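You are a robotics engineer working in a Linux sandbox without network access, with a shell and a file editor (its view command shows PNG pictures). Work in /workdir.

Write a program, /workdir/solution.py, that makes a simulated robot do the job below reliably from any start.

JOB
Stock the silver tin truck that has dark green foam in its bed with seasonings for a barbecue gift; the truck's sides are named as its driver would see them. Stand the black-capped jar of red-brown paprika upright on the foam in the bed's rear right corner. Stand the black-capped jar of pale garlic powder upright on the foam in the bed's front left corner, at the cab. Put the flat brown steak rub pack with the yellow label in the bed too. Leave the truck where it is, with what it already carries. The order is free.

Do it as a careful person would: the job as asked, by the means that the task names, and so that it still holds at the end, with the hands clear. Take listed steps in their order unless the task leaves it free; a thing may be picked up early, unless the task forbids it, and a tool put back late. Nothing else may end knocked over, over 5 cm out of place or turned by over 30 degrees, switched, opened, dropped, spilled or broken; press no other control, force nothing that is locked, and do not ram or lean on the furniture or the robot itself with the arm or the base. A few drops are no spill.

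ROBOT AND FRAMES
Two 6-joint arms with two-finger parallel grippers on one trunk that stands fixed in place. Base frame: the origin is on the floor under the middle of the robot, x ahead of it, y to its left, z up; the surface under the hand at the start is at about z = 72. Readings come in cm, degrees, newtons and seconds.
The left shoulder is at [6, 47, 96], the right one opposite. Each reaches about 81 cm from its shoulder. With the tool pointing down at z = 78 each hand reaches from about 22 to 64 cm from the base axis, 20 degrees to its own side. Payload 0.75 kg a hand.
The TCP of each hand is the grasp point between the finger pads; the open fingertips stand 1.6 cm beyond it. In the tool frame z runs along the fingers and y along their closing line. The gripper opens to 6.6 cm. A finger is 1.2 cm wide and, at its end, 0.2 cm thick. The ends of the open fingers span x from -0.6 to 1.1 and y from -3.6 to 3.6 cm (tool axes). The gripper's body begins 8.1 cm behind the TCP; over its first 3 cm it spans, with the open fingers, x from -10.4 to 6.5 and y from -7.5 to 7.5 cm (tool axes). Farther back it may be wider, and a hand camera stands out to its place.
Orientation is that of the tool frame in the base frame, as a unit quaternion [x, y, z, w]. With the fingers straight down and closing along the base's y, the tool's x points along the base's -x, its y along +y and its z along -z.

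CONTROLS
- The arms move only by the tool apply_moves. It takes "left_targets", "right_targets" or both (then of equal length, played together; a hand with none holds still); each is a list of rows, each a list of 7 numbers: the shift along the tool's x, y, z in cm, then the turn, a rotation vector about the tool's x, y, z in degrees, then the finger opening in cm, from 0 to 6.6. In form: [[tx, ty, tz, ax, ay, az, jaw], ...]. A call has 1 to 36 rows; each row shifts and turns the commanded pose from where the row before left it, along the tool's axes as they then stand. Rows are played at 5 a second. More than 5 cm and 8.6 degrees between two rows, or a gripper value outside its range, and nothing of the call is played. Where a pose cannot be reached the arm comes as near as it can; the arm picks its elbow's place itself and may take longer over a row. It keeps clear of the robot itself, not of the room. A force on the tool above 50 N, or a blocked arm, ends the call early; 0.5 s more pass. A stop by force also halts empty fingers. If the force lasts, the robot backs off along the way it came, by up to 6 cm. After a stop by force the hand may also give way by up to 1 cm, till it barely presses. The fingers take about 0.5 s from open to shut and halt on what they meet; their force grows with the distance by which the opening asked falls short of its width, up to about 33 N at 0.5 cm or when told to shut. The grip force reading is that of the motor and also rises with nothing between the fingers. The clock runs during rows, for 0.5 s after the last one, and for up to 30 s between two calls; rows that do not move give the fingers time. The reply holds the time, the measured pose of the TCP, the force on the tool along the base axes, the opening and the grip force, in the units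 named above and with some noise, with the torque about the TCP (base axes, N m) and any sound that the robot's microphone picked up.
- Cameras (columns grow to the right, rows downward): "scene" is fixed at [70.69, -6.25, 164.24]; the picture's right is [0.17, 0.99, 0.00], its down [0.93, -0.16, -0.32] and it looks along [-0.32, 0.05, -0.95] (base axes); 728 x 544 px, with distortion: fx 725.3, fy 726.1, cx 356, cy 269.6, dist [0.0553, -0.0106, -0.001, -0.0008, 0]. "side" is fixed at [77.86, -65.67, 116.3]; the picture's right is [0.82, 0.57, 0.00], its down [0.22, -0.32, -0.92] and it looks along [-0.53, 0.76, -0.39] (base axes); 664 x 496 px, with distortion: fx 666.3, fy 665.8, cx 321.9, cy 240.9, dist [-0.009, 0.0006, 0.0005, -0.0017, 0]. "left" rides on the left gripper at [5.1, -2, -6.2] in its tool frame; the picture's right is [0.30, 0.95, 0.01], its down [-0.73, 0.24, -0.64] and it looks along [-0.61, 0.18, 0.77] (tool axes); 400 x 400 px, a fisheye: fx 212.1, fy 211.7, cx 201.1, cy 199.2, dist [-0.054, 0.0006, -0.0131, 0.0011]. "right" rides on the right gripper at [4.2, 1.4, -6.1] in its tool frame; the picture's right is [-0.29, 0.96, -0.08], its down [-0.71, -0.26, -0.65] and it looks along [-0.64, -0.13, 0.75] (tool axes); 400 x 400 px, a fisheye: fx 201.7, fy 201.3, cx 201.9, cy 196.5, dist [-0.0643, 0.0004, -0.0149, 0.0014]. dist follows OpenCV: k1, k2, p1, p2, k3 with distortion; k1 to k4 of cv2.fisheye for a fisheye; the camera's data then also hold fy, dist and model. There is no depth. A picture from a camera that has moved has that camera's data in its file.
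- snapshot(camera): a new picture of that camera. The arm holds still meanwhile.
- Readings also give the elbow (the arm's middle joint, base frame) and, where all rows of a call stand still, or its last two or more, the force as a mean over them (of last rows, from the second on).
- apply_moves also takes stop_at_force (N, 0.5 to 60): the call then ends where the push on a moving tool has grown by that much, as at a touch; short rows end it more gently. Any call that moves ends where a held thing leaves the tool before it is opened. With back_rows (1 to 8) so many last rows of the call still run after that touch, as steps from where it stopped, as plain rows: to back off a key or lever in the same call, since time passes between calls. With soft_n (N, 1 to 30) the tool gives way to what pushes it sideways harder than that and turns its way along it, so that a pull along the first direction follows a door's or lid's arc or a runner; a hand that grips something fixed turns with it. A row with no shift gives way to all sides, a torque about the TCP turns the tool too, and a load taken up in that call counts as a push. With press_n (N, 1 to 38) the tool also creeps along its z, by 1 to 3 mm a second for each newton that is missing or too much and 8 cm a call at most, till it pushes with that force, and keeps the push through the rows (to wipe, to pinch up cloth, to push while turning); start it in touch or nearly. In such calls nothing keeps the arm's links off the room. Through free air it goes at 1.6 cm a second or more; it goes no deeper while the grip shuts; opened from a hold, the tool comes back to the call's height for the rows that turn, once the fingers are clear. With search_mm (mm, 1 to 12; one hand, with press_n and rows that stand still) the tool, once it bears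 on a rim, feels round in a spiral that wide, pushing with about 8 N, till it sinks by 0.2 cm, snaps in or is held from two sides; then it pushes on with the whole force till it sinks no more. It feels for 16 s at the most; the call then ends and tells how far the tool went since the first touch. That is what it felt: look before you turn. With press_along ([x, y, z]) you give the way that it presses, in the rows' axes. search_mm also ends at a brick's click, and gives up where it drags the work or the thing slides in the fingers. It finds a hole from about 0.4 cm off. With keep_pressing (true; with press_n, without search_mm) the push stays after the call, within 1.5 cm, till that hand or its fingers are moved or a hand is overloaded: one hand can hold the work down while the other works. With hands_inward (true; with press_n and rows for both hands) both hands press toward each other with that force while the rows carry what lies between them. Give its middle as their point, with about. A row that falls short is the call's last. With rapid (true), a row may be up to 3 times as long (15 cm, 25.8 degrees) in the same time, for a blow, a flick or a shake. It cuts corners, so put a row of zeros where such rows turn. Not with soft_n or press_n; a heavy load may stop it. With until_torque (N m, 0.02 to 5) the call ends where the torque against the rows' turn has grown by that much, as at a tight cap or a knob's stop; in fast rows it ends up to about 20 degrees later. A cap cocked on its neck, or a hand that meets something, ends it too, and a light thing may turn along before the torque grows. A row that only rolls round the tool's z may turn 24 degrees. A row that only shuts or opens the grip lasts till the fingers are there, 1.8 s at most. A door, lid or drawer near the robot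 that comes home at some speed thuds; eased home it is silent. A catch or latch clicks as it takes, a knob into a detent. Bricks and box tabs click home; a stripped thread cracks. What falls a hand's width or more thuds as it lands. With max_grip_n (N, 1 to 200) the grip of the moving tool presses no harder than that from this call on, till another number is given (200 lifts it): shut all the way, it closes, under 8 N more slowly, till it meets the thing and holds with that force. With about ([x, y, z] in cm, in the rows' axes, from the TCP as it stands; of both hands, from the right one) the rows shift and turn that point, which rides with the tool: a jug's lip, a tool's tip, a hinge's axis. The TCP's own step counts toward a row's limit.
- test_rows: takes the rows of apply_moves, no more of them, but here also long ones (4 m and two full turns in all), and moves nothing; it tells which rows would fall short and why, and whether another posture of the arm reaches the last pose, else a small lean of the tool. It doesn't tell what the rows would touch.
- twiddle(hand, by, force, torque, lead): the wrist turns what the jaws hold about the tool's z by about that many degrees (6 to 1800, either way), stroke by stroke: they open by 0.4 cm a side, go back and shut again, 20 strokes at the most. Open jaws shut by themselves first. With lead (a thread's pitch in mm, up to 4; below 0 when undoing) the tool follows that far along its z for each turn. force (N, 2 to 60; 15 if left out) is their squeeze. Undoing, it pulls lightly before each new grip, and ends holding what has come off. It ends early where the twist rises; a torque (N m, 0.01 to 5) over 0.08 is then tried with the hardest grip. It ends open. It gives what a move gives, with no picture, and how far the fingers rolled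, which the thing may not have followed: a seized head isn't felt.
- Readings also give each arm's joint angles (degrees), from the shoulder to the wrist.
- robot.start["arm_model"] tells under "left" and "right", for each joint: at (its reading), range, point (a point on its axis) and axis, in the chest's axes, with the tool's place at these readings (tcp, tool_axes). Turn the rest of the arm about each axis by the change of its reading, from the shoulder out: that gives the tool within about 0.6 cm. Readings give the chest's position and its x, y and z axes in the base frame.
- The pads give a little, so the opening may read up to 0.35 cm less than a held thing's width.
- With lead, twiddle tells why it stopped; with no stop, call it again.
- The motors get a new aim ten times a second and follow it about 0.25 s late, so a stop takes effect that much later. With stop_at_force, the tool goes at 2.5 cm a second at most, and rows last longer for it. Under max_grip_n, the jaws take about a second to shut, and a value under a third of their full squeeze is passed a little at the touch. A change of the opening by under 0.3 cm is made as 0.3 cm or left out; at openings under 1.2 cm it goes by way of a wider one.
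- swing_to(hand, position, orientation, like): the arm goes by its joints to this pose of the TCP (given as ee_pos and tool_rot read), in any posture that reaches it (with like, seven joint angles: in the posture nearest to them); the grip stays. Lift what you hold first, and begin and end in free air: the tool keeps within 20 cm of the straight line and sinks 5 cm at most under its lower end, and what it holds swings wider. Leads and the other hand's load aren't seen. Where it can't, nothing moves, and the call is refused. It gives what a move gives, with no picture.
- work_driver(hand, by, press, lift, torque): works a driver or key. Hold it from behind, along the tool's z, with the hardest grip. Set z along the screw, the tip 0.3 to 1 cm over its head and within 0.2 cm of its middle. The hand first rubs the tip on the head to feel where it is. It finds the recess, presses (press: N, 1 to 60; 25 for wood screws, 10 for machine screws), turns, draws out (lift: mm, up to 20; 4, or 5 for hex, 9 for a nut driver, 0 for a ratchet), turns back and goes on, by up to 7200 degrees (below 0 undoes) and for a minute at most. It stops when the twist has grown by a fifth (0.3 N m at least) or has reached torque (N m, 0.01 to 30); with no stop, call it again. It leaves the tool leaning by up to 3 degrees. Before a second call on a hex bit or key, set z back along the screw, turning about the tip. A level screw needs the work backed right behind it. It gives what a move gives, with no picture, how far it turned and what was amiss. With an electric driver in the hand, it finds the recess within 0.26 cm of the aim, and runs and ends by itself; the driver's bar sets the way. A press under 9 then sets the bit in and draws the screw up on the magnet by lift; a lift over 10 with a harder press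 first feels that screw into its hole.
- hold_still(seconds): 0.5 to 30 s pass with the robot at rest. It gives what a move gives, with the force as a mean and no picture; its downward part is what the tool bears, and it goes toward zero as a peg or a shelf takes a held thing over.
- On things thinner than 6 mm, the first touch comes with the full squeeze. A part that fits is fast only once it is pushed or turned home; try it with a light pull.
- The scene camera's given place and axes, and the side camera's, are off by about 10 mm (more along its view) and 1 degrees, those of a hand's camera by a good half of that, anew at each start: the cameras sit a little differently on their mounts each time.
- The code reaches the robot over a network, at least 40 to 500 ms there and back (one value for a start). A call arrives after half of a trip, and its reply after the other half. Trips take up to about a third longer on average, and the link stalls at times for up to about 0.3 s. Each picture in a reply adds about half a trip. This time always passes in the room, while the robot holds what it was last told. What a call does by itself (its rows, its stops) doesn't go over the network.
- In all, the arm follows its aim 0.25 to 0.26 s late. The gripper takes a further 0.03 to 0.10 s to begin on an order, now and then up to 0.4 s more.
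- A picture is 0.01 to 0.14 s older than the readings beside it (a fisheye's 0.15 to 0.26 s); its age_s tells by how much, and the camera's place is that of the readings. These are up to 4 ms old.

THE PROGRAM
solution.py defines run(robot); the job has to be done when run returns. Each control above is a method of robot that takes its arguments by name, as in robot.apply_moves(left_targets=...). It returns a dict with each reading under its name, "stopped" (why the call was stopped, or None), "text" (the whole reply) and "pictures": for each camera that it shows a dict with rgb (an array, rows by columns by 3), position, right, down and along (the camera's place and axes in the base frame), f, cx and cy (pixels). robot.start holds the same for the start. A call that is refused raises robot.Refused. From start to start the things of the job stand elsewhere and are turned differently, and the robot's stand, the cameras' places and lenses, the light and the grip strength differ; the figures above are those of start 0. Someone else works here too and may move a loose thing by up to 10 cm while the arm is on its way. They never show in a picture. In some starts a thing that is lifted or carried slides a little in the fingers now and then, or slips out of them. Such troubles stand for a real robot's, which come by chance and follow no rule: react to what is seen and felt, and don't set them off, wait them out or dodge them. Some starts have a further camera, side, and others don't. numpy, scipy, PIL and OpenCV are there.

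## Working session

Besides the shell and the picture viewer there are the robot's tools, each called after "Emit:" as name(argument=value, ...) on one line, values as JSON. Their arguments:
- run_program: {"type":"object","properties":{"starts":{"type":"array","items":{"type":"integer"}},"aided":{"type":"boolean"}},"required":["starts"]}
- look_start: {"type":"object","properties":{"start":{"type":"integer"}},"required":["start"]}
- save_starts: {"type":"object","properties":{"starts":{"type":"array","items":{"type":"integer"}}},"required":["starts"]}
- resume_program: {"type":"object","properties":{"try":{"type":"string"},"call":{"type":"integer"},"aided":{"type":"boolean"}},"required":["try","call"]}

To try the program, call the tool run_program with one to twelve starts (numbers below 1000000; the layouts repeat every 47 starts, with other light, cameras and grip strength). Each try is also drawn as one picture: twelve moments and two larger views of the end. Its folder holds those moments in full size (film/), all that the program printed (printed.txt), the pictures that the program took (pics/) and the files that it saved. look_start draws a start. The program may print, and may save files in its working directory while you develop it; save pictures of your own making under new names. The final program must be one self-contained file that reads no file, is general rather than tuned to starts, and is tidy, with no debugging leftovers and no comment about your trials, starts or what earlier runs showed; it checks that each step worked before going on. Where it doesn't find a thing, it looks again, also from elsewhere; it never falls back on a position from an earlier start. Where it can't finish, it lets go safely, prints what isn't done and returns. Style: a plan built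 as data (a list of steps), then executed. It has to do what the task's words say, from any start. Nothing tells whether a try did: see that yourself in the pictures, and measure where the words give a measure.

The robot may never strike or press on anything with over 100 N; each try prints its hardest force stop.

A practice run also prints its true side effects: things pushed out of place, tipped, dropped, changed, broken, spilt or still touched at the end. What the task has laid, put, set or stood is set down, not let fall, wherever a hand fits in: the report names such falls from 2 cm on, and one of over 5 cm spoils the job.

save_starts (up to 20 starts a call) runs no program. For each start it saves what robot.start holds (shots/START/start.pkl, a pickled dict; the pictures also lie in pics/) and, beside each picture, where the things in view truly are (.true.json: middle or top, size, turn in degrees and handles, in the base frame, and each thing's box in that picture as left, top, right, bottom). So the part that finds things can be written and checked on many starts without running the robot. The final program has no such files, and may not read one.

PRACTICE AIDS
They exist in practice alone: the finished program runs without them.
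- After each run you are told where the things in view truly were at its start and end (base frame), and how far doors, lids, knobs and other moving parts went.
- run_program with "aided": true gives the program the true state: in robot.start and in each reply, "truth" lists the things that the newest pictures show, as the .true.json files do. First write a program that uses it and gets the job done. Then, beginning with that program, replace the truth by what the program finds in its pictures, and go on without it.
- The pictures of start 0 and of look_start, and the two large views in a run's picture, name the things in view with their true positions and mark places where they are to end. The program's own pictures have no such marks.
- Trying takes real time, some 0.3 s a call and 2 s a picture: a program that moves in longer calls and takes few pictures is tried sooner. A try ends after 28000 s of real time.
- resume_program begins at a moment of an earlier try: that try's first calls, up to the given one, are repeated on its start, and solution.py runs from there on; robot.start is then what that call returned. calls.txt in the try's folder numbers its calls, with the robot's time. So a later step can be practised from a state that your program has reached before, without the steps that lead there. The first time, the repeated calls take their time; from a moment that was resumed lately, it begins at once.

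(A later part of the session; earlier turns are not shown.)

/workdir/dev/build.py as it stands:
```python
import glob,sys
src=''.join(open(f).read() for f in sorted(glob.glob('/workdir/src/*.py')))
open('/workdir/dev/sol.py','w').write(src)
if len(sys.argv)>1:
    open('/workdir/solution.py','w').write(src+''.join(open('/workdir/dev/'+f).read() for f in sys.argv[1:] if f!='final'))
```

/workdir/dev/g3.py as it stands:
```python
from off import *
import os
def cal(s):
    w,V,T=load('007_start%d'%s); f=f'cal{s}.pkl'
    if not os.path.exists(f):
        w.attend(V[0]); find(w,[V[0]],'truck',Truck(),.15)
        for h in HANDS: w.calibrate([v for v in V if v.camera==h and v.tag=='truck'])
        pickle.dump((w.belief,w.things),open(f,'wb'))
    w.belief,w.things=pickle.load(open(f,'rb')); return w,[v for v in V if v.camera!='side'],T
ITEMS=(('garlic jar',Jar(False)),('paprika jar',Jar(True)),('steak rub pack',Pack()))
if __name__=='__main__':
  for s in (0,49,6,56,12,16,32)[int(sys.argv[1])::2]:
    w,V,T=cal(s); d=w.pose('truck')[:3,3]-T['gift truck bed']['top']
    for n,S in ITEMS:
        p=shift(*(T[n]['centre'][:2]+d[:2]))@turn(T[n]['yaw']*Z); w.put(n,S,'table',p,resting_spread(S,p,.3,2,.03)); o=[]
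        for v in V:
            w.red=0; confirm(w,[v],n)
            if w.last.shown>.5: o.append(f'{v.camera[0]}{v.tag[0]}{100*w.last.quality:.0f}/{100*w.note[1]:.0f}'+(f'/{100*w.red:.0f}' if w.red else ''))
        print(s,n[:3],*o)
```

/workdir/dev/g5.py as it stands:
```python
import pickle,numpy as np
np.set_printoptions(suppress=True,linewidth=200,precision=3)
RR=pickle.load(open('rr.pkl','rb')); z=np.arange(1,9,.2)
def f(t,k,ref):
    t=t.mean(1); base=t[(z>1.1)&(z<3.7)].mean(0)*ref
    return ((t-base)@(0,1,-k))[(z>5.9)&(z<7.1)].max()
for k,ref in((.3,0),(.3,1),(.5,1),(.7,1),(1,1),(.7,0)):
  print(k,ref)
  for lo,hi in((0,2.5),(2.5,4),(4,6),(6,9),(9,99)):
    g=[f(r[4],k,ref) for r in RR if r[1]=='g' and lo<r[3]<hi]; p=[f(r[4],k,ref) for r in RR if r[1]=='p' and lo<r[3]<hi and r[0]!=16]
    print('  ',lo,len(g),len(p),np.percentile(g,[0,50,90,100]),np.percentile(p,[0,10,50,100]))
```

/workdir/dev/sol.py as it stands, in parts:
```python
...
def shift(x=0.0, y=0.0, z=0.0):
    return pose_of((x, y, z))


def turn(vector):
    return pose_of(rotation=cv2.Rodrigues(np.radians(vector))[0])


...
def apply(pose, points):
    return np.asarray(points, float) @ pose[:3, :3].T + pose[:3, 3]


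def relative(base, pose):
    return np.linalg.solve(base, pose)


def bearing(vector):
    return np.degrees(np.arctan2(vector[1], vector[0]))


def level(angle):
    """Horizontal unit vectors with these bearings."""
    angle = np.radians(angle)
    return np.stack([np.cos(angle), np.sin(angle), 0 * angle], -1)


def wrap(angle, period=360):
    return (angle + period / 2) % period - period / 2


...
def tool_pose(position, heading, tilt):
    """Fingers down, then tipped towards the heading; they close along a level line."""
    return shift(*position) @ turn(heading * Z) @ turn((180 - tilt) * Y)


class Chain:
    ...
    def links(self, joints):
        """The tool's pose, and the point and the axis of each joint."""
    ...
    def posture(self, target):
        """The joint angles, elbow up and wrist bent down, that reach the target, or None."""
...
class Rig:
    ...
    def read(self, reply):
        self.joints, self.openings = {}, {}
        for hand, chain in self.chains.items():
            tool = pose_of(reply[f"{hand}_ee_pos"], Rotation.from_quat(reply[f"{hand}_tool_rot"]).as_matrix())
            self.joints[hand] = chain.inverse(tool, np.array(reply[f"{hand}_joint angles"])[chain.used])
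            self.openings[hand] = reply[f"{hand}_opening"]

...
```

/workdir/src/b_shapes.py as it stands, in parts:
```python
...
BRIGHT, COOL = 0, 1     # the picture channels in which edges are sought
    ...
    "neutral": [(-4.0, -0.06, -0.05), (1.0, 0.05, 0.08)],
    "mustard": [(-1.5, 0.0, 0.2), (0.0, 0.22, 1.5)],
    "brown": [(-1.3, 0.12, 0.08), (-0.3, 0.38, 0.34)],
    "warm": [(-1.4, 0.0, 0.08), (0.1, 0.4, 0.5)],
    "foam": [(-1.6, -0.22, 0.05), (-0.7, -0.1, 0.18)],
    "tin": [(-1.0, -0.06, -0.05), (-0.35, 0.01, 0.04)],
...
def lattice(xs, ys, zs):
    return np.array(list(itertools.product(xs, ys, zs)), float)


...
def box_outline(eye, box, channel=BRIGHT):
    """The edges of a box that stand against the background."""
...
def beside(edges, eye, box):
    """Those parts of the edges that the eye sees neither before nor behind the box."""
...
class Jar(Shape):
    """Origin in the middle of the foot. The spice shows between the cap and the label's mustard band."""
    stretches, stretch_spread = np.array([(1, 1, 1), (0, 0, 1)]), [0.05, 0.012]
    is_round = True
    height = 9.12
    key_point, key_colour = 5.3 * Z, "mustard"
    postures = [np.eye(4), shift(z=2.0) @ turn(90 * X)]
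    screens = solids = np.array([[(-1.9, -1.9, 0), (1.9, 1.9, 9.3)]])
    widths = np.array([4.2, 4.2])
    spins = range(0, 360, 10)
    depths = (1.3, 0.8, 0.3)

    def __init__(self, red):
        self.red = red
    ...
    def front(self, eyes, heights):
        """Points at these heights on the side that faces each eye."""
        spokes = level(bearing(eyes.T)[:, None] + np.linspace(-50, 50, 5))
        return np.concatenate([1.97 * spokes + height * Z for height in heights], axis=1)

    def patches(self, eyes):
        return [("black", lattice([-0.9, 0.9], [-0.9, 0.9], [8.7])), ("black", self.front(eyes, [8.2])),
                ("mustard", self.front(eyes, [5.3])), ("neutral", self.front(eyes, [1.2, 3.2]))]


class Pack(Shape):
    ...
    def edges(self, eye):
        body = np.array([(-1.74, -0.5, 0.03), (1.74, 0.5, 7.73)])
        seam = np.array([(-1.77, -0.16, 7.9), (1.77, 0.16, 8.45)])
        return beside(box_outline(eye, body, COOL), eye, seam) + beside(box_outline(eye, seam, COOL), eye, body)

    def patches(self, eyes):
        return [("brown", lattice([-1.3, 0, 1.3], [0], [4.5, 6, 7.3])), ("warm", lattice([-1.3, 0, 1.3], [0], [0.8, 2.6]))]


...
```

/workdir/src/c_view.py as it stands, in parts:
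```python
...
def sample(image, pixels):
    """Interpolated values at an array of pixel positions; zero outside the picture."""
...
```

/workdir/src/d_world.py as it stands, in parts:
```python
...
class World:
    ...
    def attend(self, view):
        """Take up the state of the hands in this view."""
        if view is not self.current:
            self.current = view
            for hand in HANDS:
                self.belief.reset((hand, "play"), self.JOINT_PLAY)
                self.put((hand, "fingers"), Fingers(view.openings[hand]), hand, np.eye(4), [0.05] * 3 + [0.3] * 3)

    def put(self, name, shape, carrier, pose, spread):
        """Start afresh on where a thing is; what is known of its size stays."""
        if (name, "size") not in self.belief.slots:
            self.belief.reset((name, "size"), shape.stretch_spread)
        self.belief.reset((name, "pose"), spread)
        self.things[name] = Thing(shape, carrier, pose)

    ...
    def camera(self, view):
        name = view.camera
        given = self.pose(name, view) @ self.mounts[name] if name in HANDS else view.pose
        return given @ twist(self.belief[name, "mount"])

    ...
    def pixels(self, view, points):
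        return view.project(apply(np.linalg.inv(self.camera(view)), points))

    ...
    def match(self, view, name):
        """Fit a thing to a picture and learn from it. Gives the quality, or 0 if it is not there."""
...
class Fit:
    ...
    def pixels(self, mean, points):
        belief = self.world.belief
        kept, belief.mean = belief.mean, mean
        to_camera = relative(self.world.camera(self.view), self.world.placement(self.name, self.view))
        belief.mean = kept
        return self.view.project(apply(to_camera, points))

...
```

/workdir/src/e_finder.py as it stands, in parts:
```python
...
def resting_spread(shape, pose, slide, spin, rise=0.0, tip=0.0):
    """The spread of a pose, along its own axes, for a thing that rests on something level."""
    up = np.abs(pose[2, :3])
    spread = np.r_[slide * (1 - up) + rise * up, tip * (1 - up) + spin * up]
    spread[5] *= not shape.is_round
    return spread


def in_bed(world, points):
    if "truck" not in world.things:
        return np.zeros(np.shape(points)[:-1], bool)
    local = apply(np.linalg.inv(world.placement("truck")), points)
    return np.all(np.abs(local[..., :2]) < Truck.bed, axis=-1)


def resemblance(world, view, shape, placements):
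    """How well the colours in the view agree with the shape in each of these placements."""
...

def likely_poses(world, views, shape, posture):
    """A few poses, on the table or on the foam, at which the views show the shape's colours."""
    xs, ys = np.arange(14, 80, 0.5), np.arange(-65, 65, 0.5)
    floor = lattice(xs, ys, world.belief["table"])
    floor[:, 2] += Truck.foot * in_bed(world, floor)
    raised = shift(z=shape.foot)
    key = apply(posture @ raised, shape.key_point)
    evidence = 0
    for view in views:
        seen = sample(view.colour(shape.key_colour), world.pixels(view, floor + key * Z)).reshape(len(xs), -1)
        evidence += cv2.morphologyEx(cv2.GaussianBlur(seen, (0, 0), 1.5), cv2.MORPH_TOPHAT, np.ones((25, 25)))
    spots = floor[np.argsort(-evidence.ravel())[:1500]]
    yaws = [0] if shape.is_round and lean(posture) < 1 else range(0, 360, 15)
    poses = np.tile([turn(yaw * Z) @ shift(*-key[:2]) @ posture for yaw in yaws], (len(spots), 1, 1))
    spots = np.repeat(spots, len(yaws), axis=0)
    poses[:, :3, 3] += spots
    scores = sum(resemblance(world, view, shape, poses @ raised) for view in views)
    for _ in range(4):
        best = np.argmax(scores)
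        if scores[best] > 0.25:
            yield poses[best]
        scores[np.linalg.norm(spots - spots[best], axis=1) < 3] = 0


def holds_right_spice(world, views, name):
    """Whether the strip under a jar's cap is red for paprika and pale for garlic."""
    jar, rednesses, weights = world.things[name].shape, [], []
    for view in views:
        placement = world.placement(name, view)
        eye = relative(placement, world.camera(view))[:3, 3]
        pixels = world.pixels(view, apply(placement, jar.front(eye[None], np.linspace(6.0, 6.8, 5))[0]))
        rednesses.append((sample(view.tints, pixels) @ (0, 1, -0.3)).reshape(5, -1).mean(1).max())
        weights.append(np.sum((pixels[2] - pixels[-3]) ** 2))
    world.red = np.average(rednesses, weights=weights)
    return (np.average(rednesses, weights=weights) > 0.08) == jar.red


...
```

```bash
cd /workdir/dev && sed -i 's/(6,9),(9,99)/(6,99)/; s/((.3,0),(.3,1)/((.3,1)/' g5.py && python3 g5.py 2>&1 | tail -30
```

```text
0.3 1
   0 4 3 [0.003 0.012 0.037 0.045] [0.001 0.006 0.026 0.027]
   2.5 17 16 [0.009 0.036 0.062 0.072] [0.04  0.078 0.124 0.162]
   4 6 15 [0.032 0.042 0.056 0.062] [0.105 0.113 0.145 0.174]
   6 28 26 [0.015 0.045 0.059 0.069] [0.105 0.136 0.182 0.237]
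0.5 1
   0 4 3 [0.006 0.014 0.023 0.027] [0.007 0.011 0.028 0.03 ]
   2.5 17 16 [-0.013  0.019  0.046  0.055] [0.033 0.072 0.103 0.147]
   4 6 15 [0.01  0.023 0.04  0.052] [0.094 0.101 0.121 0.143]
   6 28 26 [-0.014  0.027  0.044  0.05 ] [0.093 0.121 0.161 0.222]
0.7 1
   0 4 3 [0.004 0.009 0.024 0.03 ] [0.012 0.016 0.029 0.036]
   2.5 17 16 [-0.035  0.003  0.032  0.038] [0.028 0.062 0.086 0.132]
   4 6 15 [-0.013  0.004  0.026  0.041] [0.077 0.084 0.104 0.13 ]
   6 28 26 [-0.042  0.014  0.028  0.043] [0.081 0.107 0.14  0.208]
1 1
   0 4 3 [-0.019  0.004  0.037  0.051] [0.02  0.022 0.031 0.047]
   2.5 17 16 [-0.07  -0.021  0.01   0.014] [0.021 0.041 0.064 0.109]
   4 6 15 [-0.047 -0.025  0.009  0.026] [0.033 0.052 0.079 0.115]
   6 28 26 [-0.084 -0.008  0.004  0.033] [0.079 0.089 0.115 0.187]
0.7 0
   0 4 3 [-0.027 -0.012 -0.008 -0.008] [0.023 0.024 0.025 0.038]
   2.5 17 16 [-0.093 -0.021  0.003  0.029] [0.015 0.025 0.056 0.086]
   4 6 15 [-0.061 -0.04  -0.004  0.005] [0.03  0.041 0.07  0.135]
   6 28 26 [-0.067 -0.022  0.017  0.031] [0.069 0.079 0.119 0.178]
```

```bash
cd /workdir && python3 - <<'E'
s=open('src/b_shapes.py').read()
s=s.replace('''key_point, key_colour = 5.3 * Z, "mustard"''','''key_point, key_colour = 8.4 * Z, "black"''')
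s=s.replace('''("mustard", self.front(eyes, [5.3]))''','''("warm", self.front(eyes, [5.3, 6.4]))''')
s=s.replace('''    "mustard": [(-1.5, 0.0, 0.2), (0.0, 0.22, 1.5)],\n''','')
s=s.replace('''"warm": [(-1.4, 0.0, 0.08), (0.1, 0.4, 0.5)]''','''"warm": [(-1.4, 0.02, 0.12), (0.1, 0.35, 1.5)]''')
s=s.replace('''        return beside(box_outline(eye, body, COOL), eye, seam) + beside(box_outline(eye, seam, COOL), eye, body)''','''        outline = box_outline(eye, body) + box_outline(eye, body, COOL)
        return beside(outline, eye, seam) + beside(box_outline(eye, seam), eye, body)''')
open('src/b_shapes.py','w').write(s)
s=open('src/e_finder.py').read()
a=s.index("def holds_right_spice")
s=s[:a]+'''def shows_other_spice(world, views, name):
    """Whether the strip under a jar's cap is plainly red for garlic, or plainly pale for paprika."""
    jar, rednesses, sharpness = world.things[name].shape, [], []
    for view in views:
        placement = world.placement(name, view)
        eyes = relative(placement, world.camera(view))[None, :3, 3]
        label, strip = (world.pixels(view, apply(placement, jar.front(eyes, np.linspace(*span, 6)))).reshape(6, -1, 2)
                        for span in ((1.2, 3.6), (6.0, 7.0)))
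        tints = sample(view.tints, strip).mean(1) - np.clip(sample(view.tints, label).mean((0, 1)), -0.05, 0.05)
        rednesses.append(np.max(tints @ (0, 1, -0.5)))
        sharpness.append(np.linalg.norm(strip[0, 2] - strip[-1, 2]))
    world.red = np.average(rednesses, weights=np.power(sharpness, 3))
    return max(sharpness) > 3.5 and (np.average(rednesses, weights=np.power(sharpness, 3)) > 0.07) != jar.red


def confirm(world, views, name):
    """Match a thing in the views. Gives how strongly they bear it out; 0 leaves the belief as it was."""
    shape, before = world.things[name].shape, copy.deepcopy(world.belief)
    support, witnesses = 0.0, []
    world.note, world.red = [], 0
    for view in views:
        world.attend(view)
        kept = copy.deepcopy(world.belief)
        quality = world.match(view, name)
        likeness = resemblance(world, view, shape, world.placement(name, view)[None])[0]
        world.note += [world.last.quality, world.last.surprise, likeness]
        if quality and likeness > 0.2:
            support += quality * likeness
            witnesses.append(view)
        else:
            world.belief = kept
    if witnesses and isinstance(shape, Jar) and shows_other_spice(world, witnesses, name):
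        world.belief, support = before, 0.0
    return support


def find(world, views, name, shape, postures, refuted=()):
    """Search the views for a thing and enter the best guess in the world. Tells whether there is one."""
    world.things.pop(name, None)
    before = world.belief
    guesses = [pose for posture in postures for pose in likely_poses(world, views, shape, posture, refuted)]
    best_support, best_belief, best_thing = 0.15, before, None
    world.sup = []
    for pose in guesses:
        world.belief = copy.deepcopy(before)
        on_foam = float(in_bed(world, pose[:3, 3]))
        spread = resting_spread(shape, pose, 0.7, 8, 0.03 + 0.4 * on_foam, 6 * on_foam)
        world.put(name, shape, "table", relative(world.pose("table"), pose), spread)
        placement = world.placement(name)[None]
        likeness = [resemblance(world, view, shape, placement)[0] for view in views]
        support = confirm(world, [views[i] for i in np.argsort(likeness)[::-1][:5] if likeness[i] > 0.15], name)
        world.sup.append(support)
        thing = world.things.pop(name)
        if support > best_support:
            best_support, best_belief, best_thing = support, world.belief, thing
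    world.belief = best_belief
    if best_thing:
        world.things[name] = best_thing
    return best_thing is not None
'''
s=s.replace("def likely_poses(world, views, shape, posture):","def likely_poses(world, views, shape, posture, refuted):")
s=s.replace('''    for _ in range(4):
        best = np.argmax(scores)''','''    for pose in refuted:
        scores[np.linalg.norm((poses - pose) @ [*shape.key_point, 1], axis=1) < 2.5] = 0
    for _ in range(4):
        best = np.argmax(scores)''')
open('src/e_finder.py','w').write(s)
E
cd dev && python3 build.py && cat > g2.py <<'E'
from g3 import *
for s in (0,49,6,56,12,16,32)[int(sys.argv[1])::2]:
    w,V,T=cal(s); t=time.time()
    vs=[v for v in V if v.tag in('clear','truck')]
    for n,S in ITEMS:
        ok=find(w,vs,n,S,S.postures[:1]); print(s,n[:3],ok,np.array(w.sup),(w.pose(n)[:2,3]-T[n]['centre'][:2],round(wrap(bearing(w.pose(n)[:,0])-T[n]['yaw'],180))) if ok else '')
if sys.argv[1]=='1':
    ch=w.chains['left']; print(ch.limits.T,ch.shoulder)
    for d,tilt in((20,0),(25,10),(30,10),(40,20),(60,30),(64,30),(66,30),(68,30)):
        q=ch.posture(tool_pose((6+d,47,83),0,tilt)); print(d,tilt,q,np.linalg.norm(ch.links(q)[1][4]-ch.shoulder) if q is not None else '')
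E
export OMP_NUM_THREADS=1; python3 g2.py 0 > o0 & python3 g2.py 1 > o1; wait; cat o0 o1 | sed 's/array//g;s/np.float64//'
```

```text
0 gar True [1.67 0.   0.   0.  ] (([ 0.73, -0.59]), 44)
0 pap True [0.   1.97 0.   0.  ] (([ 0.09, -0.28]), -77)
0 ste True [0.  0.  0.5 0. ] (([ -3.99, -10.29]), -35)
6 gar True [1.78 0.   0.64 0.  ] (([ 0.94, -0.52]), 83)
6 pap True [0.  2.9 0.  0. ] (([ 0.01, -0.7 ]), 34)
6 ste True [0.   0.28 0.42 0.33] (([-14.75,  16.21]), -50)
12 gar True [0.   2.97 0.   0.  ] (([-0.32,  0.09]), 38)
12 pap True [3.66 0.   3.45 0.  ] (([0.18, 0.37]), 2)
12 ste True [0.   0.13 0.2  0.  ] (([38.57, 57.39]), 41)
32 gar True [2.18 0.49 0.   0.  ] (([ 0.54, -0.5 ]), 63)
32 pap True [1.31 0.49 0.   0.  ] (([-4.47, 53.73]), -79)
32 ste True [2.43 0.   0.   0.  ] (([ 0.27, -0.36]), 1)
49 gar True [3.92 0.   0.   0.54] (([ 0.25, -0.29]), 12)
49 pap True [0.   2.17 0.   0.  ] (([0.42, 0.11]), -79)
49 ste True [3.21 0.   3.2  0.  ] (([ 0.22, -0.14]), 0)
56 gar True [0.   2.16 0.65 0.  ] (([-0.41, -0.07]), -81)
56 pap True [1.99 1.53 0.   1.1 ] (([-0.49,  0.08]), 64)
56 ste True [0.13 0.32 0.   0.39] (([-6.21, 55.47]), 42)
16 gar True [3.47 1.81 3.1  0.15] (([-0.61, -0.04]), -10)
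16 pap True [0.64 0.   0.   0.  ] (([-4.84, 45.91]), 74)
16 ste True [2.35 0.   0.38 0.  ] (([-0.65,  0.28]), -1)
[[-175. -104.    2. -175. -105. -175.]
 [ 175.   70.  178.  175.  126.  175.]] [ 6. 47. 96.]
20 0 [  0.01  -8.53 150.32   0.01  38.25  -0.04] 21.189382191425352
25 10 [  0.01  -5.24 147.56   0.01  27.72  -0.04] 22.54827013886551
30 10 [  0.01   2.58 137.56   0.01  29.91  -0.04] 27.363994918693617
40 20 [  0.01  13.47 123.73   0.01  22.84  -0.04] 33.67132845990465
60 30 [ 0.01 40.17 79.34  0.01 30.53 -0.04] 50.1997951762314
64 30 [ 0.01 47.92 64.39  0.01 37.74 -0.04] 54.18612891825861
66 30 [ 0.01 52.61 55.21  0.01 42.22 -0.04] 56.18002435023383
68 30 [ 0.01 58.47 43.67  0.01 47.9  -0.04] 58.17433892016323
```

```bash
cd /workdir/dev && cat > g6.py <<'E'
from g3 import *
for s,k in ((0,2),(6,2),(12,2),(56,2),(32,1),(16,1)):
    w,V,T=cal(s); vs=[v for v in V if v.tag in('clear','truck')]; n,S=ITEMS[k]; d=w.pose('truck')[:3,3]-T['gift truck bed']['top']
    P=shift(*(T[n]['centre'][:2]+d[:2]),w.belief['table'][0])@turn(T[n]['yaw']*Z)
    print(s,'true',np.array([resemblance(w,v,S,P[None])[0] for v in vs]))
    for p in likely_poses(w,vs,S,np.eye(4),()):
        b=copy.deepcopy(w.belief); w.put(n,S,'table',relative(w.pose('table'),p),resting_spread(S,p,.7,8,.03)); confirm(w,vs[:1],n); w.belief=b; w.things.pop(n)
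        print('  ',(p-P)[:2,3],round(wrap(bearing(p[:,0])-T[n]['yaw'],180)),np.array([resemblance(w,v,S,p[None])[0] for v in vs]).round(1),np.array(w.note))
E
OMP_NUM_THREADS=1 python3 g6.py
```

```text
0 true [0.6  0.65 0.   0.   0.   0.   0.   0.   0.   0.   0.   0.   0.  ]
   [-9.15 -3.27] -59 [1.  0.2 0.9 0.  0.  0.  0.  0.  0.  0.  0.  0.  0. ] [0.15 3.42 0.99]
   [ -7.15 -13.77] -74 [1.  0.1 1.  0.  0.  0.  0.  0.  0.  0.  0.  0.  0. ] [0.18 4.91 0.98]
   [-6.65 -8.27] -59 [1.  0.1 1.  0.  0.  0.  0.  0.  0.  0.  0.  0.  0. ] [0.28 5.48 0.95]
   [-3.15 54.73] -89 [1. 1. 0. 0. 0. 0. 0. 0. 0. 0. 0. 0. 0.] [0.2  2.91 1.  ]
6 true [0.7  0.   0.01 0.65 0.05 0.   0.   0.   0.   0.   0.   0.   0.  ]
   [41.05 76.52] -28 [0.  0.5 0.5 0.  0.  0.  0.  0.4 0.5 0.4 0.5 0.4 0.1] [0. 0. 0.]
   [38.55 73.02] 2 [0.  0.4 0.3 0.2 0.  0.1 0.  0.4 0.4 0.2 0.5 0.2 0.2] [0. 0. 0.]
   [-16.45  16.52] -58 [0.9 0.9 1.  0.  0.  0.  0.  0.  0.  0.  0.  0.  0. ] [0.26 2.11 0.89]
   [-16.45  13.52] -58 [1.  0.7 1.  0.  0.  0.  0.  0.  0.  0.  0.  0.  0. ] [0.24 2.65 0.96]
12 true [0.21 0.01 0.01 0.44 0.54 0.   0.   0.   0.   0.   0.   0.   0.05]
   [42.82 66.07] -69 [0.  0.3 0.5 0.  0.  0.  0.  0.  0.5 0.5 0.5 0.2 0.4] [0. 0. 0.]
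   [39.82 64.57] -24 [0.  0.3 0.4 0.  0.  0.  0.  0.  0.4 0.1 0.5 0.5 0.4] [0. 0. 0.]
   [41.82 61.07] -9 [0.  0.1 0.4 0.  0.  0.  0.2 0.4 0.2 0.4 0.2 0.4 0.2] [0. 0. 0.]
   [40.82 57.57] 51 [0.  0.  0.3 0.  0.  0.  0.2 0.2 0.4 0.3 0.2 0.3 0.3] [0. 0. 0.]
56 true [0.35 0.   0.02 0.65 0.63 0.   0.   0.   0.   0.   0.   0.   0.  ]
   [48.48 62.11] 68 [0.  0.6 0.5 0.2 0.  0.  0.3 0.3 0.3 0.2 0.3 0.  0.4] [0. 0. 0.]
   [45.48 60.11] -37 [0.  0.5 0.3 0.1 0.  0.  0.4 0.2 0.5 0.1 0.2 0.  0.4] [0. 0. 0.]
   [-7.02 59.11] 53 [1.  1.  0.2 0.  0.  0.  0.  0.  0.2 0.  0.1 0.  0. ] [0.23 3.94 0.99]
   [-6.02 56.11] 53 [1.  1.  0.2 0.  0.  0.  0.  0.  0.2 0.  0.  0.  0. ] [0.21 3.4  1.  ]
32 true [0.17 0.05 0.41 0.06 0.01 0.09 0.   0.25 0.   0.   0.   0.   0.  ]
   [-4.77 54.35] -79 [0.9 0.8 0.  0.  0.  0.  0.  0.  0.1 0.7 0.4 0.  0.5] [0.71 1.36 0.75]
   [-0.27 -0.65] -79 [0.2 0.  0.6 0.1 0.  0.1 0.  0.3 0.  0.  0.  0.  0. ] [0.55 1.87 0.11]
   [ 4.23 35.85] -79 [0.  0.  0.4 0.  0.  0.  0.  0.  0.1 0.  0.  0.1 0.3] [0.54 3.6  0.05]
   [32.73 73.85] -79 [0.  0.1 0.3 0.  0.  0.  0.1 0.  0.1 0.  0.  0.1 0.3] [0. 0. 0.]
16 true [0.65 0.29 0.69 0.26 0.   0.29 0.   0.41 0.   0.   0.   0.   0.  ]
   [-4.06 45.02] 74 [0.  0.8 0.2 0.  0.  0.  0.2 0.  0.5 0.8 0.8 0.  0.9] [0.83 1.56 0.38]
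   [-0.56  0.02] 74 [0.6 0.4 0.6 0.3 0.  0.3 0.  0.4 0.  0.  0.  0.  0. ] [0.89 1.51 0.76]
   [-4.06 48.02] 74 [0.2 0.  0.1 0.  0.  0.  0.  0.  0.3 0.3 0.3 0.  0.4] [0.8  3.25 0.3 ]
   [-0.06  3.02] 74 [0.2 0.2 0.  0.3 0.  0.4 0.  0.4 0.  0.  0.  0.  0. ] [0.89 4.15 0.76]
```

```bash
cd /workdir && python3 - <<'E'
s=open('src/b_shapes.py').read()
s=s.replace('''        return [("brown", lattice([-1.3, 0, 1.3], [0], [4.5, 6, 7.3])), ("warm", lattice([-1.3, 0, 1.3], [0], [0.8, 2.6]))]''','''        across = level(bearing(eyes.T) + 90)[:, None]
        flank, spine = across * (1.6 + 1.4 * np.abs(across[..., :1])), lattice([0], [0], [0, 2, 4, 6])
        return [("brown", lattice([-1.3, 0, 1.3], [0], [4.5, 6, 7.3])), ("warm", lattice([-1.3, 0, 1.3], [0], [1, 2.6])),
                ("cold", spine + flank), ("cold", spine - flank)]''')
s=s.replace('''    "foam": [''','''    "cold": [(-4.0, -1.0, -1.0), (1.0, 0.04, 0.18)],\n    "foam": [''')
s=s.replace('"brown": [(-1.3, 0.12, 0.08)','"brown": [(-1.3, 0.09, 0.07)').replace('"warm": [(-1.4, 0.02, 0.12)','"warm": [(-1.4, 0.02, 0.11)')
open('src/b_shapes.py','w').write(s)
s=open('src/e_finder.py').read()
s=s.replace("np.arange(14, 80, 0.5), np.arange(-65, 65, 0.5)","np.arange(16, 70, 0.5), np.arange(-58, 58, 0.5)")
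s=s.replace("scores = sum(resemblance(world, view, shape, poses @ raised) for view in views)","scores = sum(resemblance(world, view, shape, poses @ raised) ** 2 for view in views)").replace("if scores[best] > 0.25:","if scores[best] > 0.05:")
open('src/e_finder.py','w').write(s)
E
cd dev; python3 build.py; sed -i '/^if sys.argv\[1\]/,$d; s/S.postures\[:1\])/S.postures[:1],[w.pose(m) for m,_ in ITEMS if m in w.things])/' g2.py
export OMP_NUM_THREADS=1; python3 g2.py 0 > o0 & python3 g2.py 1 > o1; wait; cat o0 o1 | sed 's/array//g;s/np.float64//'
```

```text
0 gar True [1.68 0.   0.   0.  ] (([ 0.73, -0.59]), 44)
0 pap True [2.84 0.8  0.   0.  ] (([ 0.18, -0.61]), -77)
0 ste False [0.11 0.   0.   0.  ] 
6 gar True [1.79 0.   0.65 0.  ] (([ 0.94, -0.52]), 83)
6 pap True [2.95 0.   2.07 0.  ] (([ 0.03, -0.69]), 34)
6 ste True [1.81 0.37 0.   0.25] (([ 0.17, -0.65]), -1)
12 gar True [0.   3.   0.   0.67] (([-0.32,  0.09]), 38)
12 pap True [3.72 3.47 0.3  0.  ] (([0.2 , 0.33]), 2)
12 ste True [0.   0.27 0.3  0.08] (([15.05, -5.7 ]), 68)
32 gar True [2.2 0.5 0.  0. ] (([ 0.54, -0.5 ]), 63)
32 pap True [0.5 0.  0.  0. ] (([ 0.36, -0.59]), -79)
32 ste True [0.38 0.   0.26 0.51] (([ 0.01, -1.48]), 50)
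49 gar True [3.93 0.   0.   0.  ] (([ 0.25, -0.29]), 12)
49 pap True [2.43 0.   0.   0.  ] (([0.36, 0.06]), -79)
49 ste True [3.33 3.33 2.25 0.34] (([ 0.21, -0.15]), 0)
56 gar True [0.   2.18 0.   0.32] (([-0.41, -0.07]), -81)
56 pap True [2.05 0.   0.   0.35] (([-0.5 ,  0.06]), 64)
56 ste True [1.36 0.   0.22 0.23] (([-0.39,  0.18]), 1)
16 gar True [3.5  2.11 0.   0.  ] (([-0.61, -0.04]), -10)
16 pap False [0. 0. 0. 0.] 
16 ste True [2.52 2.14 0.   0.  ] (([-0.66,  0.3 ]), -1)
```

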